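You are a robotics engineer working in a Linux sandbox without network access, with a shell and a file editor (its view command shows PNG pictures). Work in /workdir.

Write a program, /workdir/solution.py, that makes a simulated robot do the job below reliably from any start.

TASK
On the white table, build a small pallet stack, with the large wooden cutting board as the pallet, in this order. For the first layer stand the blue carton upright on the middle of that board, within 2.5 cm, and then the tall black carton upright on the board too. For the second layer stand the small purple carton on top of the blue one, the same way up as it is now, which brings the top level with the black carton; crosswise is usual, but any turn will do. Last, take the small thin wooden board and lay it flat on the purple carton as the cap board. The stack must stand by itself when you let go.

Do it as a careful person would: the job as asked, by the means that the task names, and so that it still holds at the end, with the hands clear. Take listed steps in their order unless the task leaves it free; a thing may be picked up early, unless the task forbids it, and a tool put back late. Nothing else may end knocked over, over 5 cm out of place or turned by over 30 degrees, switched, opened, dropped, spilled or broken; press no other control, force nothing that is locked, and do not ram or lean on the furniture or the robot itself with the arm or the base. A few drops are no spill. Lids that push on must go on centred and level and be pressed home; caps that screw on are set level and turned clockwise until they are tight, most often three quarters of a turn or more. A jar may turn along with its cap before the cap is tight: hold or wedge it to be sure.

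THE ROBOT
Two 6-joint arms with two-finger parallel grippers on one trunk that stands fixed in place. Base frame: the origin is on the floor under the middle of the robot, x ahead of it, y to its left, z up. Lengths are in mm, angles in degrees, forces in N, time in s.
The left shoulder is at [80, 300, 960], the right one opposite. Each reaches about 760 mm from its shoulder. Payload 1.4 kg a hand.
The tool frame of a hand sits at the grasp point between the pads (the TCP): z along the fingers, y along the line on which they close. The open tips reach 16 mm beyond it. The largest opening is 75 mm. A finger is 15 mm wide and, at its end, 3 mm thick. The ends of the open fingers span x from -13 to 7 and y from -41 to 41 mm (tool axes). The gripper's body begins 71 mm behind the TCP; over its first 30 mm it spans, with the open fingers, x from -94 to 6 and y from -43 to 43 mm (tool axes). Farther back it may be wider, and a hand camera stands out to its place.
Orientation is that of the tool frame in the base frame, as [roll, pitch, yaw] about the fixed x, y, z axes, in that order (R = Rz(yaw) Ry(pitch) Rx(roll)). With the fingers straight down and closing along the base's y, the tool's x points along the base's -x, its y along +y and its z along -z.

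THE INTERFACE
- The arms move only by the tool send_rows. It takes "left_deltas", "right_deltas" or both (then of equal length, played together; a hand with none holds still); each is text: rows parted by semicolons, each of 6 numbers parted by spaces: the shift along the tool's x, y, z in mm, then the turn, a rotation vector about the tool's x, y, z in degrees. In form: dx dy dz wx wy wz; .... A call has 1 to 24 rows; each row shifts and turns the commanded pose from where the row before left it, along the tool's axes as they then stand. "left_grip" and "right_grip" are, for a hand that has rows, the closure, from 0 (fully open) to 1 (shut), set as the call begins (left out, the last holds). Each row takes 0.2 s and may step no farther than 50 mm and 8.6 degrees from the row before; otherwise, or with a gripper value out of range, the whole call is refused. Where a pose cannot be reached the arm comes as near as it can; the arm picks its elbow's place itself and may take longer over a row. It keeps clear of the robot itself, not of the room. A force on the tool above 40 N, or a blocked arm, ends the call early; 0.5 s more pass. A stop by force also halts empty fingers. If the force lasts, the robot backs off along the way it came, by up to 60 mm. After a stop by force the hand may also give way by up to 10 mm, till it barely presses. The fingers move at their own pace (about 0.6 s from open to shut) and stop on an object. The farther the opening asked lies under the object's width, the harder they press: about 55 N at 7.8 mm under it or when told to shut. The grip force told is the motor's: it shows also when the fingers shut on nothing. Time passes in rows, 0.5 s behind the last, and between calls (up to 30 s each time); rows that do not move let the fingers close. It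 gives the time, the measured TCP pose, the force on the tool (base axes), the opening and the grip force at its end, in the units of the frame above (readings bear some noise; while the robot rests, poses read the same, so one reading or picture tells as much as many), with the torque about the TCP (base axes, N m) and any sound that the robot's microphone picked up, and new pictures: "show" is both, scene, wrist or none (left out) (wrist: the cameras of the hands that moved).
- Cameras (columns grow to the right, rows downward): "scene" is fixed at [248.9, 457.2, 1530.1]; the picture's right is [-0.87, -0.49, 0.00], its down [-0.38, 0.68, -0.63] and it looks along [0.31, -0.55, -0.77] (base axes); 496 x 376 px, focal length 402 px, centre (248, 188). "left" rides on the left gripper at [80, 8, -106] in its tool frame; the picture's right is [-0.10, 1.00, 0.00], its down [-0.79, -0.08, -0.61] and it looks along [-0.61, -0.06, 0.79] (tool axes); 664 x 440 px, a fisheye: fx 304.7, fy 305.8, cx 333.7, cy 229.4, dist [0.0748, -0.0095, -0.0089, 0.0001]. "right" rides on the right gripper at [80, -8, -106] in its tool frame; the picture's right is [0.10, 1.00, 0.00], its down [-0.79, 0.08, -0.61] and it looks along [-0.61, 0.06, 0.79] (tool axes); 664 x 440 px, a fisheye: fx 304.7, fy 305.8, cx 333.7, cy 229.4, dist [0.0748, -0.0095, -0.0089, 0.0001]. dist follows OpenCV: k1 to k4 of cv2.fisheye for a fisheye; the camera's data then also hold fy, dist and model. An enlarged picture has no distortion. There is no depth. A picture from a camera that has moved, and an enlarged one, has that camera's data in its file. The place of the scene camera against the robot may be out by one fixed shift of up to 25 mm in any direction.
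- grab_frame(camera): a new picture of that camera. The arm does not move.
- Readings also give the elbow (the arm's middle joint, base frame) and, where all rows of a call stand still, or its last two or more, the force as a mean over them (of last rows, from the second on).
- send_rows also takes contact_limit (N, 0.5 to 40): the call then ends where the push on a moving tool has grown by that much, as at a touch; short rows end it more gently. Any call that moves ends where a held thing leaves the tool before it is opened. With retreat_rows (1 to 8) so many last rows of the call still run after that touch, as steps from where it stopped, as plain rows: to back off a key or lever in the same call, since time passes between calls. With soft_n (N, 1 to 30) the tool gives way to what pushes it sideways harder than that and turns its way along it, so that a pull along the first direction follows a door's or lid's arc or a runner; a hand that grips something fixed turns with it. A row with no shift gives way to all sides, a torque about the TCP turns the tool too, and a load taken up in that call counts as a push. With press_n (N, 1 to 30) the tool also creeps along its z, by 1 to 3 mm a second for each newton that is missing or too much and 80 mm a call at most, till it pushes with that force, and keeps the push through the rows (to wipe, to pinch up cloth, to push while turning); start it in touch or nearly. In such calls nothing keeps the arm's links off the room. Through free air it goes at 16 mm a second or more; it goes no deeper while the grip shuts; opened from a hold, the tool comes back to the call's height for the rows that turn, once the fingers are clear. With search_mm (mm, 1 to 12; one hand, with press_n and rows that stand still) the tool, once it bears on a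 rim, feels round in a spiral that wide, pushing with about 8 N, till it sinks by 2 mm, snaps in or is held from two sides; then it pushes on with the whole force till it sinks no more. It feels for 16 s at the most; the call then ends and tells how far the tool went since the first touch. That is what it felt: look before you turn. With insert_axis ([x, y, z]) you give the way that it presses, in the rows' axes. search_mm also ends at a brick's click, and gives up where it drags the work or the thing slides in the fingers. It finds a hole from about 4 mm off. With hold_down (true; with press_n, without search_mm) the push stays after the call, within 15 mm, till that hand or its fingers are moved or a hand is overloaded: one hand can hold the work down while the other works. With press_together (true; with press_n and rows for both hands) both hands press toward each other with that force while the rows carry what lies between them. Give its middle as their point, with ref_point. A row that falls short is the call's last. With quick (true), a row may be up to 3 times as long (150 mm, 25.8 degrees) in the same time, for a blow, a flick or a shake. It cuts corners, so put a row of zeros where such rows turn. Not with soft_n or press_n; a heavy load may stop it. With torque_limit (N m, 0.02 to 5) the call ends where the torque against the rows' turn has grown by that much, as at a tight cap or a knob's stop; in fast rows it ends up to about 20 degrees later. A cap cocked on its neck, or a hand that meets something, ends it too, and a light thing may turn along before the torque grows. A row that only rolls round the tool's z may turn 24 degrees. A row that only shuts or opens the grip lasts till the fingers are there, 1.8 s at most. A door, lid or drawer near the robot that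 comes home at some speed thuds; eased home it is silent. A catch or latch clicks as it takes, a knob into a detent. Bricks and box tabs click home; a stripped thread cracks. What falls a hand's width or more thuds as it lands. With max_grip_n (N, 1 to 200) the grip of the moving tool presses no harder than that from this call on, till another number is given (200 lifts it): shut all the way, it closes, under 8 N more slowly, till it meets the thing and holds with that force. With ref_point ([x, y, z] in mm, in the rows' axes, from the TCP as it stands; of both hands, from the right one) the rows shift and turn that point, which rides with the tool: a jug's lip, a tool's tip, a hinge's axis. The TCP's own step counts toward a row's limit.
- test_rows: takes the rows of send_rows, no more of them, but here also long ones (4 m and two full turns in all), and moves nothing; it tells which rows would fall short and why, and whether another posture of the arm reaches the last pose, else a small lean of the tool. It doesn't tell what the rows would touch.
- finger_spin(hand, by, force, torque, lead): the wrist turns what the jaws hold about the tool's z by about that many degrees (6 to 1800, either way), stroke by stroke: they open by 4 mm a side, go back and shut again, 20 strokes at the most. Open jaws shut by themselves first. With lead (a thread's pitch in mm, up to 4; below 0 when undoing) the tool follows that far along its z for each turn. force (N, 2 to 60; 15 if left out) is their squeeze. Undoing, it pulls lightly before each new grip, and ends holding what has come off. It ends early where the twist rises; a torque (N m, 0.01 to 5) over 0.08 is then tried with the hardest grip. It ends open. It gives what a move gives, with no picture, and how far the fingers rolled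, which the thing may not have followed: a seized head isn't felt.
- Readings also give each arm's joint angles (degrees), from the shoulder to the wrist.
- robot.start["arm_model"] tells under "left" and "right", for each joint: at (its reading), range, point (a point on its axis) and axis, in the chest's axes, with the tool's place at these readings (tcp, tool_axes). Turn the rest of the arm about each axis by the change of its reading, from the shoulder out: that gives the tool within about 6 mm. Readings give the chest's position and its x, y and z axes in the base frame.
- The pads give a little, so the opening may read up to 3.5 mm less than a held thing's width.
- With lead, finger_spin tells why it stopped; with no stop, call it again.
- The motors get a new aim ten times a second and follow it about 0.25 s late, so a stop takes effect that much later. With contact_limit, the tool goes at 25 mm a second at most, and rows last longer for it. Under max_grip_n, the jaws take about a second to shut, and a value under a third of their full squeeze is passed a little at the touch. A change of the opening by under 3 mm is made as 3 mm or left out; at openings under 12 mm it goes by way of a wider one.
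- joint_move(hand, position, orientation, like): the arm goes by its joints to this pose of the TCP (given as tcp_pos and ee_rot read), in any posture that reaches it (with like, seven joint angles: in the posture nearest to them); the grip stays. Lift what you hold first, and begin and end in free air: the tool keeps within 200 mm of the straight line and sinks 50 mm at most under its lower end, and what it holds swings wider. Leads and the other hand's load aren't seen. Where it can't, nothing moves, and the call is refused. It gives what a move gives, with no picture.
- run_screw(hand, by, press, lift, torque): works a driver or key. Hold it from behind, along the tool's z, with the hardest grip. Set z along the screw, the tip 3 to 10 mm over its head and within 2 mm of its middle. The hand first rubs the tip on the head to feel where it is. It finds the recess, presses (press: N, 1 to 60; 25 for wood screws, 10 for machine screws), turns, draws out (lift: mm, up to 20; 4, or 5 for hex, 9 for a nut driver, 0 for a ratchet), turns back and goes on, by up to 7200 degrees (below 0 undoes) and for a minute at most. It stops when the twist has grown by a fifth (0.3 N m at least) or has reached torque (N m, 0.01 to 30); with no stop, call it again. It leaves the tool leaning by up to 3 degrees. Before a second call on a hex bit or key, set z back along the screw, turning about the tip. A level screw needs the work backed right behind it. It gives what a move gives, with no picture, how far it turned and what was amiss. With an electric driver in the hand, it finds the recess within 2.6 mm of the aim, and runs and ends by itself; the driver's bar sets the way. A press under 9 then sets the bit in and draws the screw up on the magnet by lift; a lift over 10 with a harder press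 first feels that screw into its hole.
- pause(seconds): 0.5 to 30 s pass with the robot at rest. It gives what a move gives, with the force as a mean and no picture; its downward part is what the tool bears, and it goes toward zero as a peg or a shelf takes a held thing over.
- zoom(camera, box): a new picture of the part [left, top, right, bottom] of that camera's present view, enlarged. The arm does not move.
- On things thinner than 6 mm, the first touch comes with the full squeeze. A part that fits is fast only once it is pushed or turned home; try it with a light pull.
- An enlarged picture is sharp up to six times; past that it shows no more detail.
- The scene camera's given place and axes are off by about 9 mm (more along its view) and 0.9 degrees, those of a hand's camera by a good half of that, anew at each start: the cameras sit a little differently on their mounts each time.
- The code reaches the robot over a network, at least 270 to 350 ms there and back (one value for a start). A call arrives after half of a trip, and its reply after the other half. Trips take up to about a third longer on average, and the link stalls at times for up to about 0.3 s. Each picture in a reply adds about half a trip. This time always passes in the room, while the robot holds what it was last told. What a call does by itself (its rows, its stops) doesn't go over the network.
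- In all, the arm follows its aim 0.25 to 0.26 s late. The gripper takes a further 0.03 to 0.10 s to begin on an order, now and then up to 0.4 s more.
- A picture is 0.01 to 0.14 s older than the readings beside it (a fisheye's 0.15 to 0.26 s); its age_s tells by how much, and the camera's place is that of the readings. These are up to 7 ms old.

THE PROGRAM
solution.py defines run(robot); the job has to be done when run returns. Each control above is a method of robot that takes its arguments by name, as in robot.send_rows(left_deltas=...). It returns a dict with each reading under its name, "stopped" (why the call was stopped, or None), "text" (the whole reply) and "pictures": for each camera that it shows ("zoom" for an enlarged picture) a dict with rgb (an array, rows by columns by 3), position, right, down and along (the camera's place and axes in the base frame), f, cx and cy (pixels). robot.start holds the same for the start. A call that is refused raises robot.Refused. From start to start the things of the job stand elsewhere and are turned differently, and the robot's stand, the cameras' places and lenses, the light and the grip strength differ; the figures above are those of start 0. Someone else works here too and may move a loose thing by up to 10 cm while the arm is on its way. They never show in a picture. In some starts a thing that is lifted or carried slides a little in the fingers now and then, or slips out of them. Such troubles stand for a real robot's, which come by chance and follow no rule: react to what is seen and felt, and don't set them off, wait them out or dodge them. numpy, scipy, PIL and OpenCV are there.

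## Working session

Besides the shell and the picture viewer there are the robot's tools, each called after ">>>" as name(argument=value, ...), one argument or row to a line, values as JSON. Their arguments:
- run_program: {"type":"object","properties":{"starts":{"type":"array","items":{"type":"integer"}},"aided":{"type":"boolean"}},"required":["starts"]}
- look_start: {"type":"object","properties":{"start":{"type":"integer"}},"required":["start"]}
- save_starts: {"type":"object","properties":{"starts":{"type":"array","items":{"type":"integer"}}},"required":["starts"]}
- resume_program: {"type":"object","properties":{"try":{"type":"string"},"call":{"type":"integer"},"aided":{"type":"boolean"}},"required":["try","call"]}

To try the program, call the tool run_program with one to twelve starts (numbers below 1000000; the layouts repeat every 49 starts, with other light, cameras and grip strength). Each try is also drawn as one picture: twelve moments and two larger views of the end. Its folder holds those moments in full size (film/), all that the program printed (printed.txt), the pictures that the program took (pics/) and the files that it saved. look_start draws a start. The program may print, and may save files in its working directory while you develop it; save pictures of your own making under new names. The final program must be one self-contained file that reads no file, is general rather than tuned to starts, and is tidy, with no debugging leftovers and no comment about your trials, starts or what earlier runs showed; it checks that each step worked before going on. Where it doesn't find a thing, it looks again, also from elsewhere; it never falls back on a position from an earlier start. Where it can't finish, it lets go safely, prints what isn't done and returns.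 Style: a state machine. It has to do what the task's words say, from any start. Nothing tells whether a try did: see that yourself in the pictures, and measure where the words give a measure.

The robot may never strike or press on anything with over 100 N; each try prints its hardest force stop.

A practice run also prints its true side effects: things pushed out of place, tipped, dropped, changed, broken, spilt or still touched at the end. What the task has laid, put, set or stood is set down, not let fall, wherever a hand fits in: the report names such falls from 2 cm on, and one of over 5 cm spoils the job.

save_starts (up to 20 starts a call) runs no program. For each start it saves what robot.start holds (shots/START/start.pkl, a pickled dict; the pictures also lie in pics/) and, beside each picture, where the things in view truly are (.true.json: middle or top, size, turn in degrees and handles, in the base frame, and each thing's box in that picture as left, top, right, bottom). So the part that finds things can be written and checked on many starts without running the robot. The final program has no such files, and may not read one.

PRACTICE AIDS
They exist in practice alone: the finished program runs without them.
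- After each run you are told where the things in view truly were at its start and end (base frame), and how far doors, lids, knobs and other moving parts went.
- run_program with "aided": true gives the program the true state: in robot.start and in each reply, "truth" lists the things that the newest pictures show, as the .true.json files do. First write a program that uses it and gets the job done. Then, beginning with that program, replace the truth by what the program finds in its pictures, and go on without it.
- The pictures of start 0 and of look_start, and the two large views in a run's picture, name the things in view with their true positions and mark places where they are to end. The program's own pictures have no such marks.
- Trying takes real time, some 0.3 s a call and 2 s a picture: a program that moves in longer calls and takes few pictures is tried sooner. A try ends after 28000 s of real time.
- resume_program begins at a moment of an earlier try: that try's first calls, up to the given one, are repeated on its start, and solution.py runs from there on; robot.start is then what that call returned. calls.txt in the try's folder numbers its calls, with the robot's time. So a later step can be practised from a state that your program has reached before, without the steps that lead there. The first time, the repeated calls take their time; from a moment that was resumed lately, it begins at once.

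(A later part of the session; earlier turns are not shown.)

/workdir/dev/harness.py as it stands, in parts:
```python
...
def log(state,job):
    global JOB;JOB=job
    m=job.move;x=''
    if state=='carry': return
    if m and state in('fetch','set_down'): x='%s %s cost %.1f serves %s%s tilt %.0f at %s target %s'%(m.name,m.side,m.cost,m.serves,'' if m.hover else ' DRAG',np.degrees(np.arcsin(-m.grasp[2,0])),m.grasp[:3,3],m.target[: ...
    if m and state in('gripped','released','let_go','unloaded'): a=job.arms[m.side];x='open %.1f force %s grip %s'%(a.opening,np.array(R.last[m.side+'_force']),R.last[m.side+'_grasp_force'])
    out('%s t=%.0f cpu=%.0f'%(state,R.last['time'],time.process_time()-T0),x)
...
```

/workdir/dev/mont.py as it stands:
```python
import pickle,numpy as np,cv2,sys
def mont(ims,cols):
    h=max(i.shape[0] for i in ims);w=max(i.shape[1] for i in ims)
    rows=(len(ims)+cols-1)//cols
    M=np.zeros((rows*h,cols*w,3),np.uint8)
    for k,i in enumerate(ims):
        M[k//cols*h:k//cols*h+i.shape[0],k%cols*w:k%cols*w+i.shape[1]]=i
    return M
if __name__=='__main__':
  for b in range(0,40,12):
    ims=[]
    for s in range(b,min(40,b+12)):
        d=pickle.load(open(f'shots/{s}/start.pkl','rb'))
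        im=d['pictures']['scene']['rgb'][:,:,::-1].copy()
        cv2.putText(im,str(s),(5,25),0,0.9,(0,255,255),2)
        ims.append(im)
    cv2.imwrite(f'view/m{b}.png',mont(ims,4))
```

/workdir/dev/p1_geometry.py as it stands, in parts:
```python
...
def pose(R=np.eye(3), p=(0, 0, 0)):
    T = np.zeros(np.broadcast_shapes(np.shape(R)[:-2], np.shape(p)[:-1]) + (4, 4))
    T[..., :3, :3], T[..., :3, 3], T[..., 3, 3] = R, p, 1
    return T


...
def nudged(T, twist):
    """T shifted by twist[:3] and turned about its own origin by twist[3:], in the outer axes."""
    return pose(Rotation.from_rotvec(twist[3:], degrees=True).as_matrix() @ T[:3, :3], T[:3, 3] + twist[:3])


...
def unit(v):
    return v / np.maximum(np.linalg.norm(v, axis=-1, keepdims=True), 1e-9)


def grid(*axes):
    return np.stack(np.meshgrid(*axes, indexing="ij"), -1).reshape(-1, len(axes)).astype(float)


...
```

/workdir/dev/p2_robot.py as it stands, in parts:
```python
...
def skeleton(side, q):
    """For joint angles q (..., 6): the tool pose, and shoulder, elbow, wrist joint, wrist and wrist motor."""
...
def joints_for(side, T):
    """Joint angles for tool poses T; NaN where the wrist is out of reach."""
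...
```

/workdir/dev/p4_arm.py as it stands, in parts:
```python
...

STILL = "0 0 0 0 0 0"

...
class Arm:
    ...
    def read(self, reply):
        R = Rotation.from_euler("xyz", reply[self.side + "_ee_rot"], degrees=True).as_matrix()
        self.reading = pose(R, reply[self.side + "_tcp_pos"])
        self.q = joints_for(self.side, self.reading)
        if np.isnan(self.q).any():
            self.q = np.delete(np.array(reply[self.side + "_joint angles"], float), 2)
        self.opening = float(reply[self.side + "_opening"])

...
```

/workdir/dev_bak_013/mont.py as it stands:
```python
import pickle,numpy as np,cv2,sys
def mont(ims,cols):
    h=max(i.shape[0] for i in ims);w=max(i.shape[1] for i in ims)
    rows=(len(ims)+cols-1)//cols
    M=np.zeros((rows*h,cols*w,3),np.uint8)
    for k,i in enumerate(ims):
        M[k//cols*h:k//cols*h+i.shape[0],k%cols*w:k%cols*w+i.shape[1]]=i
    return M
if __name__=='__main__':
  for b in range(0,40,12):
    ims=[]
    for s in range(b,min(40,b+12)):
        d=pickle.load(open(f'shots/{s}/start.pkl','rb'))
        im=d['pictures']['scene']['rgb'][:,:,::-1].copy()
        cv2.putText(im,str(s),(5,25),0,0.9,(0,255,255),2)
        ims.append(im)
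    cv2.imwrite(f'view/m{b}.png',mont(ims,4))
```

```bash
cd /workdir; cat dev/p7_job.py; cat dev/harness.py
```

```text
from p6_scene import *  #DEV


# ---------------------------------------------------------------- the job

FAST, CARRY_SPEED, SLOW = 36.0, 18.0, 10.0          # the most mm in a row of 0.2 s
LEG = 5                                             # states of a route, some 12 mm apart, between two looks
GRIP_FORCE = {"blue": 15.0, "black": 15.0, "purple": 15.0, "cap": 45.0}         # cartons dent from about 20 N
WEIGHT = {"blue": 4.9, "black": 4.3, "purple": 5.6, "cap": 2.6}
WIDTH = {"blue": 50.0, "black": 60.0, "purple": 40.0, "cap": 10.0}
MOST_OFFSET = {"blue": 20.0, "black": np.inf, "purple": 13.0, "cap": 13.0}      # from the middle of the support
TITLE = {"blue": "blue carton", "black": "black carton", "purple": "purple carton", "cap": "cap board",
         "pallet": "large board", "tin": "tin", "table": "table"}
MOST_MOVES, MOST_MISHAPS, MOST_SURVEYS = 24, 10, 3
# Tool poses from which a hand surveys the table, as for the left one: x, y, z, heading, tilt.
VANTAGES = np.array([(420, 300, 1025, -62, 30), (390, 200, 1030, -10, 22), (350, 20, 1020, 15, 30), (520, 170, 1060, -25, 45)])
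SECOND_THOUGHT = np.array([15, 45, 12, 9, -7])      # how the vantages differ in each further survey


class Changed(Exception):
    """Something stands elsewhere than was planned for."""


def displacement(name, before, after):
    """How far apart the corners of a thing are in two poses."""
    return np.linalg.norm(carry(after, SHAPES[name].corners) - carry(before, SHAPES[name].corners), axis=1).max()


def vantage_poses(side, vantages):
    return [pose(tool_axes(SIDES[side] * heading, tilt), (x, SIDES[side] * y, z)) for x, y, z, heading, tilt in vantages]


class Job:
    """The state machine. Each state is a method that gives the next one."""

    def __init__(self, robot):
        self.robot, self.body = robot, Body(robot)
        self.arms = self.body.arms
        self.scene = Scene(self.body)
        self.planner = Planner(self.arms)
        self.move = self.origin = self.course = self.way = None
        self.moves = self.mishaps = self.surveys = self.aims = 0
        self.served = []                # for each finished move aside, the thing for which it made way
        self.swinging = False           # whether the held thing is left to swing back as it is set down
        self.quitting = None            # why the job is being given up

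    def run(self):
        state = self.survey
        while state:
            LOG(state.__name__, self)  #DEV
            try:
                state = state()
            except Changed:
                state = self.aim if self.scene.held else self.choose
            except (Stopped, self.robot.Refused) as stop:
                print("Interrupted:", stop)
                LOG("stopped " + str(stop), self)  #DEV
                self.mishaps += 1
                if self.mishaps >= MOST_MISHAPS:
                    self.quitting = "the arm was stopped too often"
                state = self.recover if self.mishaps < MOST_MISHAPS + 5 else self.report

    # ---- helpers

    @property
    def arm(self):
        return self.arms[self.move.side]

    def watch(self):
        """Look, and go on only if the things outside the hand are where they were."""
        before = self.scene.places()
        self.scene.look()
        after = self.scene.places()
        if any(displacement(name, before[name], after[name]) > 12 for name in after if name not in ("tin", self.scene.held)):
            raise Changed()

    def travel(self, arm, T):
        """Take an empty hand to T, in short legs with a look between them where it is near things. False if there is no way."""
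        course = Course(self.planner.room(arm.side, self.scene.places()))
        route = course.route(arm.q, [arm.joints(T)]) or []
        loose = [solid for name, solid in course.room.solids.items() if name not in ("table", "pallet")]
        blind = 0
        for a, b in zip(route, route[1:]):
            path = course.between(a, b)[1:]
            near = np.r_[gap(loose, *body_balls(arm, path, arm.opening)) < 90, True]
            while len(path):
                if near[:min(LEG, len(path))].any() and blind >= LEG - 1:
                    self.watch()
                    blind = 0
                count = min(max(LEG, near.argmax()), len(path))
                self.body.follow(arm, np.r_[[arm.q], path[:count]], FAST)
                path, near, blind = path[count:], near[count:], blind + count
        return bool(route)

    def go_home(self, arm):
        return apart(arm.hand(), watch_pose(arm.side))[0] < 40 or self.travel(arm, watch_pose(arm.side))

    def fault(self, name):
        """What keeps a thing from counting as stacked, or None."""
        places, support = self.scene.places(), SUPPORT[name]
        if name not in places or name in self.scene.lost:
            return "was not found"
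        T = places[name]
        if name == self.scene.held or lean_of(T) > 5 or bearer_of(name, T, places) != support:
            return "is not upright on the " + TITLE[support]
        offset = np.linalg.norm(T[:2, 3] - places[support][:2, 3])
        if offset > MOST_OFFSET[name] or (support == "pallet" and not within(support, places[support], name, T, 0)):
            return "is too far off the middle of the " + TITLE[support]
        return None

    def berth(self, T):
        return self.planner.berth(self.move, T, self.scene.places())

    def at_rest(self, T):
        """The tool pose at which the thing in its grasp rests at T."""
        places, name = self.scene.places(), self.move.name
        bearer = bearer_of(name, T, places)
        return resting(name, self.berth(T)[1], self.move.grasp, bearer, places[bearer])

    def lifted(self, T):
        """The thing's pose when it is held just over T."""
        return shifted(self.at_rest(T), HOVER * UP) @ inverse(self.move.grasp)

    def find_way(self, start):
        """Plan how the thing goes from this pose to just over the move's target. False if there is no way."""
        self.course = LoadedCourse(self.planner.room(self.move.side, self.scene.places()), self.move.name, self.move.grasp)
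        route = self.course.route_between(start, self.lifted(self.move.target))
        self.way = route and np.concatenate([self.course.between(a, b)[1:] for a, b in zip(route, route[1:])])
        return route is not None

    def gripping(self):
        return abs(self.arm.opening - WIDTH[self.move.name] + 1) < 5

    def open_hand(self):
        """Stop bearing the thing, then open the fingers."""
        self.arm.bear(0)
        self.body.line(self.arm, self.arm.hand(), SLOW)
        LOG("unloaded", self)  #DEV
        self.body.grip(self.arm, OPENING[self.move.name])
        self.scene.release()
        LOG("released", self)  #DEV

    def hold(self):
        """The grasp to reckon with: as it is seen, or as it will be once the thing has swung back between the fingers."""
        T, hand = self.scene.places()[self.move.name], self.arm.hand()
        return inverse(levelled(T, hand[:3, 3]) if self.swinging else T) @ hand

    def check_load(self):
        """Look at the load and all else. True if it lies in the hand as the move expects."""
        if not self.gripping():
            raise Stopped("the %s has left the hand" % TITLE[self.move.name])
        self.watch()
        return displacement(self.move.name, inverse(self.move.grasp), inverse(self.hold())) < 8

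    def destinations(self):
        """The moves for the thing in the hand, from the one that was meant to the last resorts."""
        side, name, serves, places = self.move.side, self.move.name, self.move.serves, self.scene.places()
        self.swinging = False
        if not self.quitting and self.aims < 12:
            if not serves:
                yield from self.planner.direct(name, places, (side, self.hold()))
            yield from self.planner.asides(name, serves or name, places, (side, self.hold()))
        for self.swinging in (False, True):
            yield from self.planner.refuges(name, places, (side, self.hold()), self.origin)

    def feasible(self):
        """Whether there is a way for the hand to the move's thing, and for the thing to its target."""
        places = self.scene.places()
        if self.move.hover and not self.find_way(self.lifted(places[self.move.name])):
            return False
        outer = self.arm.joints(self.berth(places[self.move.name])[2])
        return Course(self.planner.room(self.move.side, places)).route(self.arm.q, [outer]) is not None

    # ---- states: looking round

    def survey(self):
        """Find all things, from the fixed camera and from several vantages of both hands."""
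        self.scene.forget()
        for arm in self.arms.values():
            if arm.hand()[2, 3] < 990:
                self.body.line(arm, pose(tool_axes(0, 15), np.r_[arm.hand()[:2, 3], 1005]), 22)
            self.go_home(arm)
        overview = self.scene.overview()
        shots = self.scene.shoot(*self.arms.values())
        for arm in self.arms.values():
            for T in vantage_poses(arm.side, VANTAGES + self.surveys * SECOND_THOUGHT):
                if self.travel(arm, T):
                    shots += self.scene.shoot(arm)
            self.go_home(arm)
        self.surveys += 1
        if self.scene.survey(overview, shots):
            return self.choose
        if self.surveys < MOST_SURVEYS:
            return self.survey
        self.quitting = "the things could not all be made out"
        return self.report

    def search(self):
        """Look all over the table for what has gone from its place, from one vantage after another."""
        for arm in self.arms.values():
            self.go_home(arm)
        self.scene.look(thorough=True)
        for arm in self.arms.values():
            for T in vantage_poses(arm.side, VANTAGES):
                if self.scene.lost and self.travel(arm, T):
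                    self.scene.look(thorough=True)
            self.go_home(arm)
        if self.scene.lost:
            self.quitting = "a thing is no longer to be found"
        return self.choose

    def choose(self):
        """Decide on the next move."""
        places = self.scene.places()
        name = next((n for n in STEPS if self.fault(n)), None)
        self.moves += 1
        if self.moves > MOST_MOVES:
            self.quitting = self.quitting or "too many moves were needed"
        if self.quitting or name is None:
            return self.withdraw
        if self.scene.lost:
            return self.search
        top = topmost(name, places)
        options = self.planner.options(name, places, self.served.count(name) > 1) if top == name else self.planner.refuges(top, places)
        for self.move in options:
            if self.feasible():
                return self.fetch
        self.quitting = "no safe way was found to move the " + TITLE[top]
        return self.withdraw

    # ---- states: taking a thing

    def fetch(self):
        """Bring the open hand up to the thing."""
        name = self.move.name
        if not (self.go_home(self.arms[other(self.arm.side)]) and self.travel(self.arm, self.berth(self.scene.places()[name])[2])):
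            raise Stopped("there is no way to the " + TITLE[name])
        self.body.grip(self.arm, OPENING[name])
        self.watch()
        self.scene.insist_on(name)
        return self.choose if self.scene.lost or np.isinf(self.berth(self.scene.places()[name])[0]) else self.enter

    def enter(self):
        """Slide the fingers round it."""
        _, inner, outer = self.berth(self.scene.places()[self.move.name])
        way = twist_between(outer, inner)
        for share in (0.15, 0.5, 1):
            self.body.line(self.arm, nudged(outer, share * way), SLOW)
            self.body.settle(self.arm, nudged(outer, share * way), 2.5)
        try:
            self.watch()
        except Changed:
            self.body.line(self.arm, outer, SLOW)
            return self.choose
        return self.grip

    def grip(self):
        name = self.move.name
        self.origin, self.aims, self.swinging = self.scene.places()[name], 0, False
        self.body.settle(self.arm, self.at_rest(self.origin), 2.0)
        if self.body.grip(self.arm, 0, GRIP_FORCE[name]) < 0.8 * GRIP_FORCE[name]:
            self.body.grip(self.arm, 0, 1.17 * GRIP_FORCE[name])
        LOG("gripped", self)  #DEV
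        if not self.gripping():
            raise Stopped("the fingers have missed the " + TITLE[name])
        self.scene.take(name, self.arm, self.move.grasp if name == "cap" else inverse(self.origin) @ self.arm.hand())
        return self.lift if self.move.hover else self.drag

    def drag(self):
        self.body.line(self.arm, shifted(self.move.target @ self.move.grasp, 1.5 * UP), SLOW)
        return self.let_go

    def lift(self):
        start = self.arm.hand()
        self.arm.bear(WEIGHT[self.move.name], inverse(self.scene.grasp())[:3, 3])
        for height in (HOVER / 2, HOVER + 4):
            self.body.line(self.arm, shifted(start, height * UP), SLOW / 2)
        self.check_load()
        return self.aim

    # ---- states: placing it

    def aim(self):
        """Choose the place and the way there, for the thing as it now lies in the hand."""
        self.aims += 1
        for self.move in self.destinations() if self.aims < 20 else ():
            if self.find_way(self.arm.hand() @ inverse(self.move.grasp)):
                return self.carry
        return self.lower

    def carry(self):
        leg, self.way = self.way[:LEG], self.way[LEG:]
        self.body.follow(self.arm, np.r_[[self.arm.q], self.course.joints(leg)], CARRY_SPEED)
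        if not self.check_load():
            return self.aim
        return self.carry if len(self.way) else self.set_down

    def set_down(self):
        """Lower the thing in steps, each aimed anew, till it is seen to rest on its place."""
        name = self.move.name
        bearer = bearer_of(name, self.move.target, self.course.room.places)
        on_bearer = inverse(self.course.room.places[bearer]) @ self.move.target
        for height in (8, -1, -1.5, -2):
            self.move.grasp, self.move.target = self.hold(), self.scene.places()[bearer] @ on_bearer
            T = shifted(self.at_rest(self.move.target), height * UP)
            self.body.line(self.arm, T, SLOW / 2)
            self.body.settle(self.arm, T, 2.5, 2 if height > 0 else 1)
            self.check_load()
            miss = twist_between(self.scene.places()[bearer] @ on_bearer, self.scene.places()[name])
            if height < 0 and np.linalg.norm(miss[:2]) < 7 and miss[2] < 4:
                return self.let_go
        return self.aim

    def lower(self):
        """The last resort: straight down onto whatever is below."""
        name, places, drops = self.move.name, self.scene.places(), np.arange(0, 260, 2)
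        skins = carry(shifted(places[name], -drops[:, None] * UP), SKINS[name])
        drop = drops[(gap(self.planner.room(self.move.side, places).without(name), skins) < 1).argmax()]
        self.body.line(self.arm, shifted(self.arm.hand(), -drop * UP), SLOW / 2)
        self.open_hand()
        self.scene.look()
        return self.choose

    def let_go(self):
        _, inner, outer = self.berth(self.move.target)
        self.served.append(self.move.serves)
        self.open_hand()
        self.body.settle(self.arm, inner, 4.0, 1)
        self.body.line(self.arm, outer, SLOW)
        self.scene.look()
        return self.choose

    # ---- states: mishaps and the end

    def recover(self):
        """After a stop: back off from what was met, or open a hand that has lost its thing, and look."""
        if self.move and self.arm.opening < OPENING[self.move.name] - 8 and not (self.scene.held and self.gripping()):
            self.open_hand()
        else:
            self.body.back_off()
        if not self.scene.things:
            return self.survey
        self.scene.look()
        return self.aim if self.scene.held else self.choose

    def withdraw(self):
        """Take both hands clear, and see once more how the stack stands."""
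        for arm in self.arms.values():
            self.go_home(arm)
        self.scene.look()
        return self.choose if not self.quitting and any(self.fault(name) for name in STEPS) else self.report

    def report(self):
        faults = ["The %s %s." % (TITLE[name], self.fault(name)) for name in STEPS if self.fault(name)]
        print("Not done: %s." % self.quitting if faults else "The stack is built.", *faults)
        return None


LOG = lambda *a: None  #DEV


def run(robot):
    Job(robot).run()
"""Dev wrapper: records replies, logs estimates against truth."""
import pickle,time,copy,sys,os
import p6_scene,p7_job
from p7_job import *
from data import truth_of,tilts_of
import p4_arm,traceback
np.set_printoptions(precision=1,suppress=True,linewidth=200)
class Rec:
    def __init__(s,robot):
        s.robot=robot;s.start=robot.start;s.Refused=robot.Refused;s.log=[('start',{},s.pack(robot.start))];s.last=robot.start;s.truth={}
    def pack(s,r):
        r=dict(r);r['pictures']={k:{**p,'rgb':cv2.imencode('.png',p['rgb'])[1]} for k,p in r.get('pictures',{}).items()};return r
    def __getattr__(s,n):
        f=getattr(s.robot,n)
        def g(**k):
            r=f(**k);s.log.append((n,k,s.pack(r)))
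            if 'time' in r: s.last=r
            if r.get('truth'):
                new=truth_of(r['truth']);tl=tilts_of(r['truth'])
                for m,T in new.items():
                    if m in s.truth and (JOB is None or JOB.scene.held!=m) and (np.linalg.norm(T[:3,3]-s.truth[m][:3,3])>3 or abs((yaw_of(T)-yaw_of(s.truth[m])+180)%360-180)>3):
                        out('  !! [%d] %s moved'%(len(s.log)-1,m),s.truth[m][:3,3],'->',T[:3,3],'yaw %.0f->%.0f tilt %s'%(yaw_of(s.truth[m]),yaw_of(T),tl[m]))
                s.truth={**s.truth,**new};s.fresh=new;s.tilt=tl
            if r.get('stopped'): out('STOPPED',r['stopped'])
            for l in r['text'].split('\n'):
                if l.startswith(('sound','heard')) or 'thud' in l: out('SOUND',l)
            return r
        return g
F=None;R=None;JOB=None;T0=time.process_time()
def out(*a): print(*a,file=F,flush=True)
def ratio(v,n,th):
    e,f=agreement(v,n,th);return '%d/%d'%(f,e)
GAUGE=np.eye(4)
def gauge(P,tr,names):
    A=np.array([P[n][:2,3] for n in names]);B=np.array([tr[n][:2,3] for n in names]);w=np.ones(len(A))
    for _ in range(8):
        a,b=w@A/w.sum(),w@B/w.sum();u,v=A-a,B-b
        G=pose(turn(2,np.degrees(np.arctan2(w@(u[:,0]*v[:,1]-u[:,1]*v[:,0]),w@(u*v).sum(1)))));G[:2,3]=b-G[:2,:2]@a
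        w=1/(1+((A@G[:2,:2].T+G[:2,3]-B)**2).sum(1)/9)
    return G
def debug(kind,sc,shots,views):
    P=sc.places();tr=getattr(R,'fresh',{});s=[]
    if kind=='survey':
        tr=R.truth
        out(' views',[ '%.2f'%np.divide(*np.sum([agreement([v],n,sc.things) for n in sc.things if n!='table'],0)[::-1]) for v in views])
    common=[n for n in R.truth if n in P and n!=sc.held and n in tr]
    global GAUGE
    if kind=='survey' and len(common)>2: GAUGE=gauge(P,tr,common)
    P={n:GAUGE@T for n,T in P.items()}
    for n in sc.things:
        if n=='table': continue
        e_,f_=agreement(views,n,sc.things)
        t='%s %s'%(n[:3].upper() if n==sc.held else n[:3],'+'.join(ratio([v],n,sc.things) for v in views) if kind=='look' else ratio(views,n,sc.things));bad=f_<0.55*e_ and e_>15
        if n in tr:
            e=P[n][:3,3]-tr[n][:3,3];y=(yaw_of(P[n])-yaw_of(tr[n])+90)%180-90 if n!='tin' else 0;t+='(%.0f,%.0f,%.0f,%.0f)'%(*e,y)
            bad|=np.linalg.norm(e)>6 or abs(y)>3
        if bad or n==sc.held or kind=='survey': s.append(('*' if bad else '')+t)
    x=''
    if sc.held:
        f=sc.things[sc.held];x='grasp %s lean %.1f/%s z %.0f'%(sc.grasp()[:3,3],lean_of(P[sc.held]),getattr(R,'tilt',{}).get(sc.held,''),P[sc.held][2,3])
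    out('  [%d]'%(len(R.log)-1),' '.join(s),x,sc.lost or '')
def log(state,job):
    global JOB;JOB=job
    m=job.move;x=''
    if state=='carry': return
    if m and state in('fetch','set_down'): x='%s %s cost %.1f serves %s%s tilt %.0f at %s target %s'%(m.name,m.side,m.cost,m.serves,'' if m.hover else ' DRAG',np.degrees(np.arcsin(-m.grasp[2,0])),m.grasp[:3,3],m.target[:3,3])
    if m and state in('gripped','released','let_go','unloaded'): a=job.arms[m.side];x='open %.1f force %s grip %s'%(a.opening,np.array(R.last[m.side+'_force']),R.last[m.side+'_grasp_force'])
    out('%s t=%.0f cpu=%.0f'%(state,R.last['time'],time.process_time()-T0),x)
def note(arm,call,d,a):
    if d>9 or a>2.5: out('   dev [%d] %.0f mm %.1f deg'%(len(R.log)-1,d,a))
p4_arm.NOTE=note;p6_scene.DEBUG=debug;p7_job.LOG=log
def run(robot):
    global F,R
    F=open('trace.txt','w');R=Rec(robot)
    try: p7_job.run(R)
    except Exception: out(traceback.format_exc());raise
    finally: pickle.dump(R.log,open('log.pkl','wb'))
```

```bash
cd /workdir; ls runs | tail -30; cat dev/replay.py; cat tools/calls.py; cat tools/pics.py; cat /tmp/t19.py; cat tools/plan.py
```

```text
011_start19
011_start2
012_start1
012_start10
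012_start16
012_start18
012_start19
012_start2
012_start20
012_start29
012_start39
012_start9
013_start1
013_start16
013_start18
013_start19
013_start28
013_start30
014_start1
014_start11
014_start12
014_start14
014_start22
014_start24
014_start28
014_start3
014_start37
014_start4
014_start6
014_start8
"""Replay a recorded run offline."""
import pickle,glob,sys
import harness,p6_scene,p7_job
from p7_job import *
from viz import overlay,classes
from mont import mont
def unpack(r):
    r=dict(r);r['pictures']={k:{**p,'rgb':cv2.imdecode(p['rgb'],1)} for k,p in r.get('pictures',{}).items()};return r
class End(Exception): pass
class Replay:
    class Refused(Exception): pass
    def __init__(s,d):
        s.log=pickle.load(open(d+'/log.pkl','rb'));s.start=unpack(s.log[0][2]);s.i=0
    def __getattr__(s,n):
        def g(**k):
            s.i+=1
            if s.i>=len(s.log) or s.log[s.i][0]!=n or s.log[s.i][1].get('show')!=k.get('show'): raise End(s.i)
            return unpack(s.log[s.i][2])
        return g
def rundir(x): return (glob.glob('/workdir/runs/'+x) or sorted(glob.glob('/workdir/runs/'+x+'*')))[-1]
def survey_data(d):
    """Scene with the survey's inputs, without planning."""
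    R=Replay(d);body=Body(R);sc=Scene(body);shots=[];ov=None
    for i,(n,k,r) in enumerate(R.log[1:],1):
        if n=='zoom':
            if ov is not None: break
            R.i=i-1;ov=sc.overview();continue
        if 'left_grip' in k or 'right_grip' in k: break
        if 'left_tcp_pos' not in r: continue
        for a in body.arms.values(): a.read(r)
        if k.get('show'):
            r=unpack(r);shots+=[Shot(body.arms[s],r['pictures'][s],body.arms) for s in SIDES if s in r['pictures']]
    return sc,ov,shots
import sys;sys.path.insert(0,'/workdir/dev')
from replay import *
from data import truth_of
d=rundir(sys.argv[1]);L=pickle.load(open(d+'/log.pkl','rb'))
np.set_printoptions(precision=1,suppress=True,linewidth=220)
for i in range(int(sys.argv[2]),min(len(L),int(sys.argv[3])+1)):
    n,k,r=L[i]
    if 'time' not in r: print(i,n);continue
    s=sys.argv[4]
    x=''
    if r.get('truth') and len(sys.argv)>5:
        t=truth_of(r['truth'])
        x=' '.join('%s %s lean %.1f yaw %.0f'%(m,t[m][:3,3],lean_of(t[m]),yaw_of(t[m])) for m in sys.argv[5:] if m in t)
    print(i,'t%.0f'%r['time'],'rows',k.get(s+'_deltas','').count(';')+1,'g',k.get(s+'_grip',''),np.array(r[s+'_tcp_pos']),'F',np.array(r[s+'_force']),'o',r[s+'_opening'],r[s+'_grasp_force'],r['stopped'] or '',x)
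import sys;sys.path.insert(0,'/workdir/dev')
from replay import *
d=rundir(sys.argv[1]);L=pickle.load(open(d+'/log.pkl','rb'))
ims=[]
for a in sys.argv[2:]:
    i=int(a.rstrip('lrsz'));r=unpack(L[i][2])
    for k,p in r['pictures'].items():
        if a[-1].isdigit() or k[0]==a[-1]:
            im=p['rgb'][:,:,::-1].copy();cv2.putText(im,'%d %s'%(i,k),(5,20),0,.7,(0,255,255),2);ims.append(im)
cv2.imwrite('/workdir/view/a.png',mont(ims,2 if len(ims)<=6 else 3))
import sys;sys.path.insert(0,'/workdir/dev')
from replay import *
np.set_printoptions(precision=1,suppress=True,linewidth=200)
import harness
R=Replay(rundir(sys.argv[1]));job=Job(R);lo=int(sys.argv[2]);hi=int(sys.argv[3])
p6_scene.DEBUG=lambda *a:None
def log(state,job): 
    if R.i>=lo: print(R.i,state)
p7_job.LOG=log
def note(arm,call,d,a):
    if R.i>=lo:
        room=job.planner.room(arm.side,job.scene.places())
        print(R.i,'hand',arm.hand()[:3,3],'read',arm.reading[:3,3],'q',arm.q,'due',call[-1],'d %.1f'%d,'gap now %.1f'%room.arm_gap(arm.q[None],arm.opening)[0],'planned',room.arm_gap(call,arm.opening),'surplus',arm.surplus)
    if R.i>=hi: raise End()
p4_arm.NOTE=note
try: job.run()
except End: pass
import sys,time;sys.path.insert(0,'/workdir/dev')
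from data import truth_all,start
from p7_job import *
def desc(m,P,pl):
    T=P[m.name]@m.grasp;z=T[:3,2];a=pl.berth(m,P[m.name],P);b=pl.berth(m,m.target,P)
    if m.name=='cap': x='h%d d%d/%d'%(np.degrees(np.arctan2(z[1],z[0])),round(np.degrees(-a[1][2,2])),round(np.degrees(-b[1][2,2])))
    else: x='t%d b%d d%d'%(round(np.degrees(np.arcsin(-m.grasp[2,0]))),abs(m.grasp[0,3]),SHAPES[m.name].half[2]-m.grasp[2,3])
    return '%s%s %s %.1f/%.1f %s'%(('*' if m.hover else '~') if m.serves else '',m.name[:3],m.side[0],a[0],b[0],x)
class Fake:
    Refused=KeyError
    def __init__(s,d): s.start=d
def shove(name,P,rng):
    for _ in range(200):
        a=rng.uniform(0,360);T=nudged(P[name],np.r_[rng.uniform(50,100)*turn(2,a)[:,0],0,0,rng.uniform(-15,15)])
        others=[(SHAPES[n],U) for n,U in P.items() if n not in(name,'table')]
        if within('table',P['table'],name,T,10) and gap(others,carry(T,SKINS[name])[None])[0]>15: return T
    return P[name]
def play(s,who=None,seed=0):
    job=Job(Fake(start(s)));P=truth_all(s);out=[];t0=time.process_time();rng=np.random.default_rng(seed)
    for a in job.arms.values(): a.q=a.joints(watch_pose(a.side))
    for it in range(10):
        job.scene.things={n:Frame(T) for n,T in P.items()}
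        if who and next((n for n in STEPS if job.fault(n)),None)==who:
            P={**P,who:shove(who,P,rng)};out.append('SHOVE %s %s %.0f'%(who,P[who][:2,3].round(),yaw_of(P[who])));who=None;continue
        st=job.choose()
        if st.__name__!='fetch': break
        m=job.move;out.append(desc(m,P,job.planner)+(' L%d'%len(job.way) if m.hover else ''));job.served.append(m.serves)
        q=job.arm.joints(job.berth(m.target)[2]);P={**P,m.name:m.target};job.arm.opening=OPENING[m.name]
        if Course(job.planner.room(m.side,P)).route(q,[job.arm.q]) is None: out[-1]+=' NOHOME'
    print(s,'%.0fs'%(time.process_time()-t0),' | '.join(out),'FAIL' if any(job.fault(n) for n in STEPS) else '',flush=True)
    return job,P
if __name__=='__main__':
    for a in sys.argv[1:]:
        a=a.split(':');play(int(a[0]),*a[1:2],*map(int,a[2:]))
```

```bash
cd /workdir; cat runs/014_start37/trace.txt | cut -c1-220 | head -80
```

```text
survey t=0 cpu=0 
 views ['0.88', '0.89', '0.89', '0.76', '0.90', '0.94', '0.77', '0.94', '0.88', '0.96', '0.88']
  [26] pal 720/755(-1,0,-0,1) blu 363/383(2,1,-0,-0) bla 549/674(-1,1,1,1) pur 310/338(-1,-1,-0,-0) tin 125/189(0,-1,0,0) cap 412/463(1,-1,-0,-0)  
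choose t=67 cpu=12 
fetch t=67 cpu=17 blue left cost 6.4 serves None tilt 60 at [ 0.  0. 39.] target [557.3 -98.4 839. ]
  [31]   
  [34]   
  [37]   
  [40]   
  [44]   
choose t=110 cpu=20 
fetch t=110 cpu=25 black right cost 16.8 serves blue tilt 70 at [ 0.   0.  48.5] target [ 482.1 -403.8  862.4]
  !! [45] blue moved [735.  74. 825.] -> [735.  91. 829.] yaw 0->0 tilt 15
   dev [45] 10 mm 1.4 deg
  [47] *blu 0/101+6/21+11/26(2,-17,-4,0)  
  !! [48] blue moved [735.  92. 829.] -> [735. 165. 785.] yaw 0->0 tilt 90
  [50]   
choose t=125 cpu=29 
withdraw t=125 cpu=30 
  [53]   
  [58]   
report t=142 cpu=32 
```

```bash
cd /workdir; sed -i 's/^import harness/import harness,p4_arm/' /tmp/t19.py; cp /tmp/t19.py tools/hand.py; python3 tools/hand.py 014_start37 38 48; python3 tools/calls.py 014_start37 38 49 left blue
```

```text
38 hand [722.7 129.4 942.6] read [732.9 105.9 967.6] q [ 19.2  64.6  30.3  21.7 104.9   6.9] due [ 19.2  65.5  29.4  22.3 105.1   7. ] d 5.5 gap now 22.0 planned [30.8 27.6 23.6 21.8] surplus [ 0.1  0.5 -1.1  0.7 -0.   0.1]
41 hand [717.7  96.1 913.7] read [729.2  71.2 940.3] q [ 22.4  68.2  29.3  19.3 107.9  11.3] due [ 22.2  68.9  27.2  20.7 107.7  11.5] d 3.8 gap now 10.3 planned [18.6 12.7 11.4] surplus [ 0.   1.  -1.4  0.9  0.1  0.1]
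44 choose
44 fetch
45 hand [709.9 139.4 908.2] read [726.  112.8 931.6] q [ 18.7  66.5  30.9  24.3 104.4   6.4] due [ 18.5  64.5  33.5  22.4 104.8   6.1] d 10.2 gap now 0.5 planned [ 4.2  8.1 10.1] surplus [-0.   1.4 -2.   1.7 -0.1  0.1]
48 hand [706.6 186.2 934.4] read [722.4 163.1 957.8] q [ 14.6  60.   36.9  25.4 101.9   0.4] due [ 14.7  60.5  37.3  25.  101.7   0.7] d 7.7 gap now 24.5 planned [ 3.3 12.7 19.8 22.9] surplus [-0.2 -0.6  0.5 -0.1  0.1 -0.2]
38 t103 rows 4 g  [732.9 105.9 967.6] F [-12.9   5.2  -2.8] o 74.9 0.0  blue [735.  74. 825.] lean 0.0 yaw 0
39 t104 rows 1 g  [732.8 105.4 967.3] F [-16.6   6.5  -2.7] o 74.9 0.0  blue [735.  74. 825.] lean 0.0 yaw 0
40 zoom
41 t107 rows 3 g  [729.2  71.2 940.3] F [-16.4   6.2  -2.3] o 74.9 0.0  blue [735.  74. 825.] lean 0.0 yaw 0
42 t109 rows 4 g 0.040000000000000036 [727.5  72.3 932.6] F [-12.2   5.7  -2.5] o 72.1 0.1  blue [735.  74. 825.] lean 0.0 yaw 0
43 t110 rows 1 g  [727.5  72.3 932.5] F [-12.4   6.2  -1.6] o 72.1 0.2  blue [735.  74. 825.] lean 0.0 yaw 0
44 zoom
45 t118 rows 3 g  [726.  112.8 931.6] F [12.9 -5.1  0.4] o 72.1 0.4  blue [735.  91. 829.] lean 0.0 yaw 0
46 t119 rows 1 g  [725.9 112.8 929.9] F [10.8 -4.2  1.4] o 72.1 0.2  blue [735.  92. 829.] lean 0.0 yaw 0
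47 zoom
48 t124 rows 4 g  [722.4 163.1 957.8] F [ 7.9 -2.1  3. ] o 72.1 0.1  blue [735. 165. 785.] lean 0.0 yaw 0
49 t125 rows 1 g  [719.3 163.8 947.8] F [ 4.9 -1.6  0.1] o 72.1 0.1  blue [735. 165. 785.] lean 0.0 yaw 0
```

```bash
cd /workdir; cat > /tmp/t20.py <<'E'
import sys;sys.path.insert(0,'/workdir/dev')
from replay import *
np.set_printoptions(precision=1,suppress=True,linewidth=200)
rows=[]
for d in sorted(glob.glob('/workdir/runs/014*')):
    L=[(i,n,k,r) for i,(n,k,r) in enumerate(pickle.load(open(d+'/log.pkl','rb'))) if 'time' in r]
    for (i,n,k,r),(i2,n2,k2,r2) in zip(L,L[1:]):
        for s in SIDES:
            a,b=k.get(s+'_deltas'),k2.get(s+'_deltas')
            if a and a.replace('0 0 0 0 0 0','').strip(';') and b and not b.replace('0 0 0 0 0 0','').strip(';'):
                dp=np.array(r2[s+'_tcp_pos'])-r[s+'_tcp_pos'];q=np.delete(r[s+'_joint angles'],2);q2=np.delete(r2[s+'_joint angles'],2)
                last=np.array(a.split(';')[-1].split(),float)
                rows.append((np.linalg.norm(dp),q[2],np.linalg.norm(last[:3]),d[-10:],i,s,dp,q2-q,r2['time']-r['time'],k2.get(s+'_grip')))
D=np.array([r[:3] for r in rows])
for lo,hi in((13,25),(25,35),(35,45),(45,60),(60,90),(90,170)):
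    m=(D[:,1]>=lo)&(D[:,1]<hi);print(lo,hi,m.sum(),np.percentile(D[m,0],[50,80,95,100]) if m.any() else '')
for r in sorted(rows,key=lambda r:-r[0])[:30]: print('%.1f elbow %.0f last %.1f'%r[:3],*r[3:])
E
python3 /tmp/t20.py
```

```text
13 25 0 
25 35 14 [0.8 2.3 4.8 8. ]
35 45 25 [ 0.4  0.8  3.4 10.5]
45 60 116 [0.2 0.5 1.5 5.1]
60 90 586 [0.1 0.4 1.1 2.8]
90 170 706 [0.1 0.3 1.1 4. ]
10.5 elbow 37 last 7.9 14_start37 48 left [ -3.1   0.7 -10. ] [-0.1  0.   1.4  0.   0.   0. ] 1.0 None
8.0 elbow 29 last 10.5 14_start37 41 left [-1.7  1.1 -7.7] [0.  0.3 0.3 0.5 0.1 0.3] 1.5999999999999943 0.040000000000000036
5.1 elbow 48 last 1.7 14_start11 233 left [-0.1  0.5  5.1] [ 0.  -0.4 -0.4  1.   0.1  0. ] 2.8000000000000114 1.0
4.0 elbow 97 last 3.0 14_start24 203 left [ 1.5 -1.6  3.3] [ 0.2 -0.3 -0.3  0.  -0.2 -0.1] 2.6999999999999886 1.0
3.7 elbow 49 last 1.6 014_start1 139 right [0.7 0.8 3.5] [ 0.  -0.2 -0.3  0.3  0.1 -0.3] 2.6000000000000227 1.0
3.4 elbow 42 last 8.3 014_start3 416 left [ 0.5 -1.   3.2] [ 0.  -0.2 -0.6  1.   0.  -0.3] 2.8999999999999773 1.0
3.2 elbow 41 last 0.0 14_start24 325 right [-1.1  0.  -3. ] [ 0.   0.   0.6 -0.2  0.1  0. ] 1.8000000000000682 0.22666666666666668
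3.0 elbow 33 last 7.0 14_start37 35 left [ 0.3 -0.2  3. ] [ 0.1  0.  -0.4  0.   0.   0. ] 1.0999999999999943 None
3.0 elbow 30 last 1.7 014_start4 309 right [-0.4  0.4  2.9] [ 0.   0.1 -0.9  0.7  0.1  0. ] 1.2000000000000455 None
2.9 elbow 95 last 0.0 014_start4 134 left [-1.5 -2.5 -0.4] [ 0.1 -0.1  0.   0.2 -0.5  0.2] 2.2999999999999545 0.0
2.9 elbow 39 last 1.0 014_start6 147 right [1.3 1.5 2.1] [ 0.   0.   0.  -0.9  0.   0.5] 2.6999999999999886 1.0
2.8 elbow 82 last 0.0 14_start28 346 left [-0.1 -0.1 -2.8] [ 0.1  0.1  0.   0.5  0.  -0.3] 1.8000000000000682 0.30666666666666664
2.7 elbow 59 last 5.8 014_start6 223 right [-1.5  0.9 -2.1] [ 0.1  0.4 -0.1  0.3  0.1 -0.2] 1.7999999999999545 0.22666666666666668
2.7 elbow 146 last 2.9 014_start6 386 right [ 0.  -0.1 -2.7] [0.1 0.1 0.  0.5 0.5 0. ] 3.1000000000000227 1.0
2.6 elbow 77 last 1.5 14_start28 54 left [-0.6  0.8 -2.4] [-0.1  0.   0.5 -0.7 -0.3 -0.4] 3.0 1.0
2.5 elbow 116 last 7.0 014_start1 197 right [-1.9  0.1 -1.6] [ 0.   0.   0.3  0.  -0.2 -0.1] 1.8000000000000114 0.22666666666666668
2.5 elbow 122 last 1.5 14_start22 411 right [-0.7 -0.5 -2.3] [ 0.  -0.1  0.1  0.9 -0.1  0.4] 3.300000000000068 1.0
2.4 elbow 80 last 7.1 014_start4 38 left [ 1.  -0.8  2. ] [ 0.1  0.  -0.3  0.1  0.4  0. ] 1.6000000000000085 0.040000000000000036
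2.3 elbow 70 last 0.9 14_start11 83 left [-1.6  1.2 -1.2] [0.  0.  0.  0.6 0.  0.1] 1.1999999999999886 None
2.3 elbow 45 last 7.5 14_start24 45 left [-1.1 -0.9 -1.8] [0.1 0.2 0.1 0.1 0.  0. ] 1.0 None
2.2 elbow 107 last 1.9 014_start3 305 right [2.  0.3 0.8] [ 0.2  0.   0.1 -0.8  0.   0.5] 1.6999999999999318 0.22666666666666668
2.2 elbow 47 last 6.5 14_start24 48 left [-0.5 -0.1 -2.1] [0.  0.2 0.  0.  0.2 0.3] 1.5999999999999943 0.040000000000000036
2.1 elbow 99 last 3.7 14_start24 286 right [ 0.6 -0.1  2. ] [ 0.  -0.3  0.  -0.2 -0.1 -0.1] 1.1000000000000227 None
2.1 elbow 72 last 0.0 014_start8 105 left [ 1.4 -0.3  1.5] [ 0.   0.  -0.1 -0.4  0.   0. ] 1.8000000000000114 0.0
1.9 elbow 64 last 11.3 14_start11 38 left [ 1.5 -0.5  1.1] [ 0.  -0.1  0.  -0.4  0.   0.2] 1.5999999999999943 0.040000000000000036
1.9 elbow 113 last 2.3 14_start12 294 right [-1.5 -1.2  0.1] [ 0.  -0.1  0.4 -0.4  0.2 -0.2] 2.6000000000000227 1.0
1.9 elbow 33 last 4.5 014_start8 284 right [-1.4  0.  -1.3] [ 0.1  0.   0.3 -0.1  0.2  0. ] 1.7999999999999545 0.22666666666666668
1.9 elbow 55 last 9.2 14_start12 38 left [ 1.6 -0.5  0.9] [ 0.1  0.  -0.1 -0.4  0.4  0.1] 1.5999999999999943 0.040000000000000036
1.9 elbow 144 last 3.2 014_start8 63 left [-1.3  0.6 -1.2] [-0.1 -0.2  0.   0.6 -0.1  0. ] 2.5999999999999943 1.0
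1.8 elbow 76 last 10.1 014_start4 47 left [-0.9  0.8 -1.4] [ 0.   0.   0.4 -0.5  0.1 -0.1] 3.4000000000000057 1.0
```

```bash
cd /workdir; cat > /tmp/t21.py <<'E'
import sys;sys.path.insert(0,'/workdir/dev')
from replay import *
# reconstruct commanded pose from the rows
out=[]
for d in sorted(glob.glob('/workdir/runs/014*')+glob.glob('/workdir/runs/013*')):
    L=pickle.load(open(d+'/log.pkl','rb'))
    def rd(r,s): return pose(Rotation.from_euler('xyz',r[s+'_ee_rot'],degrees=True).as_matrix(),r[s+'_tcp_pos'])
    cmd={s:rd(L[0][2],s) for s in SIDES};prev={s:joints_for(s,cmd[s]) for s in SIDES}
    for i,(n,k,r) in enumerate(L[1:],1):
        if 'time' not in r: continue
        for s in SIDES:
            a=k.get(s+'_deltas')
            if not a: continue
            path=[]
            for row in a.split(';'):
                v=np.array(row.split(),float);cmd[s]=cmd[s]@nudged(np.eye(4),v);path.append(joints_for(s,cmd[s]))
            if r['stopped']: cmd[s]=rd(r,s)
            q=joints_for(s,rd(r,s))
            out.append(dict(run=d.split('/')[-1],i=i,side=s,path=np.array(path),q=q,prev=prev[s],opening=r[s+'_opening'],gf=r[s+'_grasp_force'],F=r[s+'_force'],grip=k.get(s+'_grip'),still=not a.replace('0 0 0 0 0 0','').strip(';')))
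            prev[s]=q
pickle.dump(out,open('/tmp/servo.pkl','wb'));print(len(out))
E
python3 /tmp/t21.py; cat > /tmp/t22.py <<'E'
import sys;sys.path.insert(0,'/workdir/dev')
from replay import *
import matplotlib;matplotlib.use('Agg');import matplotlib.pyplot as plt
D=pickle.load(open('/tmp/servo.pkl','rb'))
D=[d for d in D if not d['still'] and d['gf']<3 and np.isfinite(d['path']).all() and np.isfinite(d['q']).all()]
fig,ax=plt.subplots(2,3,figsize=(18,11))
for j in range(6):
    x=[];y=[];c=[]
    for d in D:
        m=d['q'][j]-d['prev'][j]
        if abs(m)<0.5: continue
        T,P=skeleton(d['side'],d['q']);r=np.linalg.norm(P[3,:2]-P[0,:2]) if j!=2 else np.linalg.norm(P[3,:2]-P[1,:2])
        x.append(r);y.append(d['path'][-1][j]-d['q'][j]);c.append('r' if m>0 else 'b')
    ax.flat[j].scatter(x,y,c=c,s=5);ax.flat[j].grid();ax.flat[j].set_ylim(-3,3)
plt.tight_layout();plt.savefig('/workdir/view/a.png',dpi=80)
E
python3 /tmp/t22.py
```

```text
6033Traceback (most recent call last):
  File "/tmp/t22.py", line 3, in <module>
    import matplotlib;matplotlib.use('Agg');import matplotlib.pyplot as plt
    ^^^^^^^^^^^^^^^^^
ModuleNotFoundError: No module named 'matplotlib'
```

View /workdir/view/a.png

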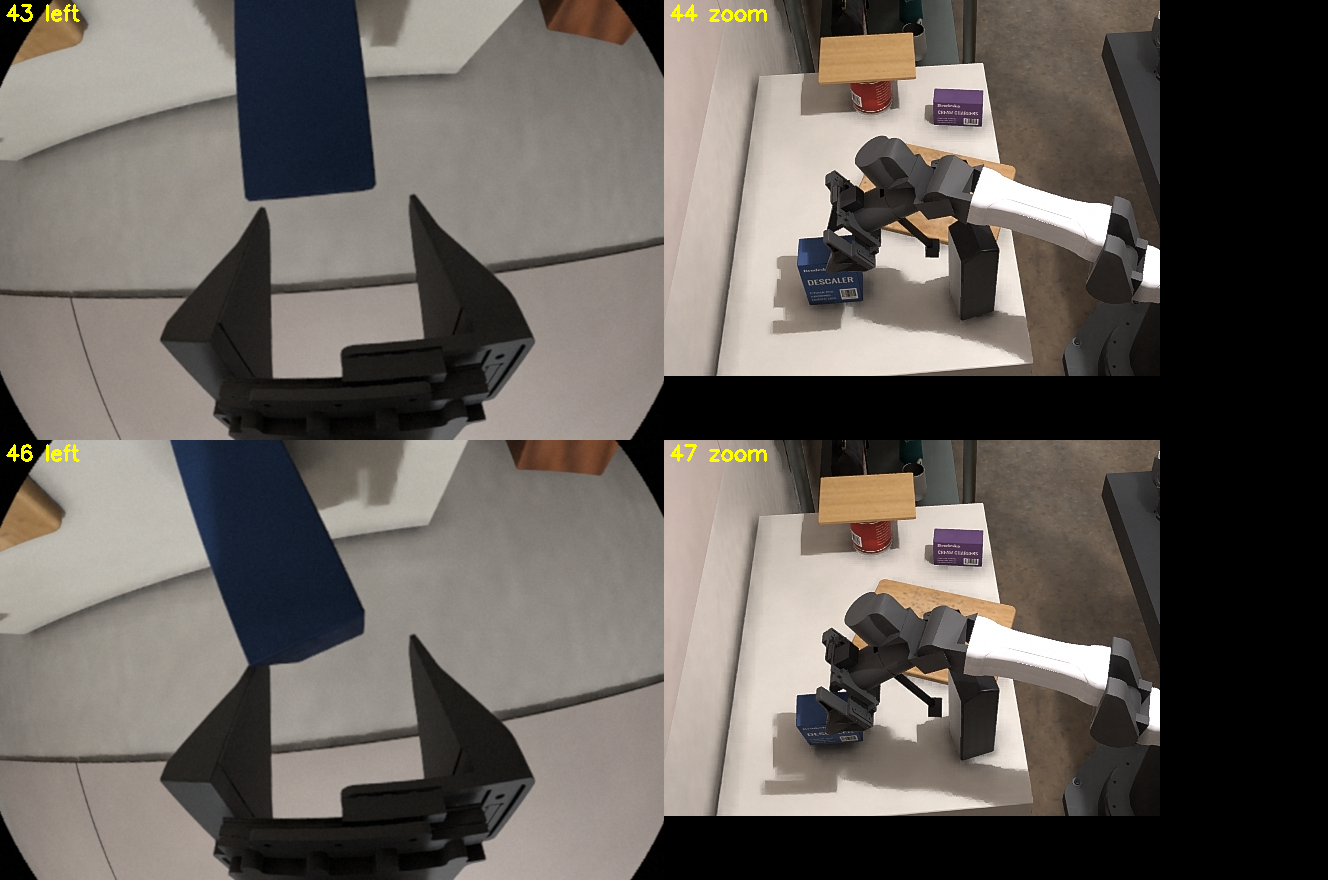

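```bash
cd /workdir; cat > /tmp/t22.py <<'E'
import sys;sys.path.insert(0,'/workdir/dev')
from replay import *
np.set_printoptions(precision=2,suppress=True,linewidth=200)
D=pickle.load(open('/tmp/servo.pkl','rb'))
D=[d for d in D if not d['still'] and d['gf']<3 and np.isfinite(d['path']).all() and np.isfinite(d['q']).all()]
runs=sorted({d['run'] for d in D})
for j in range(6):
    A=[];Y=[];G=[]
    for d in D:
        m=d['q'][j]-d['prev'][j]
        if abs(m)<0.5: continue
        T,P=skeleton(d['side'],d['q'])
        h=unit(P[3,:2]-P[0,:2])
        com=T[:3,3]*0.4+P[3]*0.6
        lever=[1,(0.5*(com-P[0])[:2]@h+0.3*(P[2]-P[0])[:2]@h+0.2*(P[1]-P[0])[:2]@h)/400,(0.7*(com-P[1])[:2]@h+0.3*(P[2]-P[1])[:2]@h)/300,(com-P[2])[:2]@h/130,1,1][j]
        A.append([np.sign(m),np.sign(m)*abs(lever),1,lever]);Y.append(d['path'][-1][j]-d['q'][j]);G.append(d['run']+d['side'][0])
    A,Y,G=np.array(A),np.array(Y),np.array(G)
    def ls(cols,m=slice(None)):
        c=np.linalg.lstsq(A[m][:,cols],Y[m],rcond=None)[0];return c,Y[m]-A[m][:,cols]@c
    print('joint',j,len(Y),'raw %.2f'%Y.std(),'sign',ls([0])[0],'%.2f'%ls([0])[1].std(),'| sign+bias',ls([0,2])[0],'%.2f'%ls([0,2])[1].std(),'| all',ls([0,1,2,3])[0],'%.2f'%ls([0,1,2,3])[1].std())
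    for cols in([0,2],[1,3],[0,1,2,3]):
        per=[ls(cols,G==g) for g in np.unique(G) if (G==g).sum()>15]
        print('   per run',cols,'resid %.2f'%np.concatenate([p[1] for p in per]).std(),'coef mean',np.mean([p[0] for p in per],0),'sd',np.std([p[0] for p in per],0))
E
python3 /tmp/t22.py
```

```text
joint 0 1277 raw 0.28 sign [0.23] 0.15 | sign+bias [0.23 0.  ] 0.15 | all [0.12 0.12 0.   0.  ] 0.15
   per run [0, 2] resid 0.13 coef mean [ 0.23 -0.01] sd [0.03 0.07]
   per run [1, 3] resid 0.13 coef mean [ 0.23 -0.01] sd [0.03 0.07]
   per run [0, 1, 2, 3] resid 0.13 coef mean [ 0.12  0.12 -0.   -0.  ] sd [0.02 0.02 0.04 0.04]
joint 1 1391 raw 0.70 sign [0.65] 0.29 | sign+bias [ 0.64 -0.08] 0.29 | all [-0.01  0.83 -0.07 -0.05] 0.24
   per run [0, 2] resid 0.27 coef mean [ 0.63 -0.08] sd [0.09 0.1 ]
   per run [1, 3] resid 0.22 coef mean [ 0.81 -0.13] sd [0.07 0.12]
   per run [0, 1, 2, 3] resid 0.22 coef mean [-0.    0.81 -0.08 -0.05] sd [0.27 0.36 0.23 0.33]
joint 2 1404 raw 0.51 sign [0.34] 0.37 | sign+bias [ 0.35 -0.07] 0.37 | all [ 0.11  0.26 -0.01 -0.06] 0.37
   per run [0, 2] resid 0.35 coef mean [ 0.34 -0.06] sd [0.09 0.13]
   per run [1, 3] resid 0.34 coef mean [ 0.37 -0.06] sd [0.09 0.14]
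   per run [0, 1, 2, 3] resid 0.33 coef mean [-0.74  1.23  1.07 -1.27] sd [6.35 7.2  6.51 7.4 ]
joint 3 1451 raw 0.53 sign [0.34] 0.41 | sign+bias [ 0.34 -0.03] 0.41 | all [ 0.16  0.34 -0.01 -0.01] 0.39
   per run [0, 2] resid 0.38 coef mean [ 0.33 -0.01] sd [0.11 0.13]
   per run [1, 3] resid 0.37 coef mean [0.57 0.02] sd [0.19 0.26]
   per run [0, 1, 2, 3] resid 0.35 coef mean [ 0.18  0.29  0.02 -0.04] sd [0.15 0.3  0.16 0.33]
joint 4 1286 raw 0.45 sign [0.37] 0.26 | sign+bias [ 0.37 -0.04] 0.26 | all [ 0.19  0.19 -0.02 -0.02] 0.26
   per run [0, 2] resid 0.24 coef mean [ 0.37 -0.04] sd [0.07 0.08]
   per run [1, 3] resid 0.24 coef mean [ 0.37 -0.04] sd [0.07 0.08]
   per run [0, 1, 2, 3] resid 0.24 coef mean [ 0.19  0.19 -0.02 -0.02] sd [0.04 0.04 0.04 0.04]
joint 5 1312 raw 0.42 sign [0.32] 0.26 | sign+bias [ 0.32 -0.02] 0.26 | all [ 0.16  0.16 -0.01 -0.01] 0.26
   per run [0, 2] resid 0.25 coef mean [ 0.32 -0.02] sd [0.07 0.07]
   per run [1, 3] resid 0.25 coef mean [ 0.32 -0.02] sd [0.07 0.07]
   per run [0, 1, 2, 3] resid 0.25 coef mean [ 0.16  0.16 -0.01 -0.01] sd [0.03 0.03 0.03 0.03]
```

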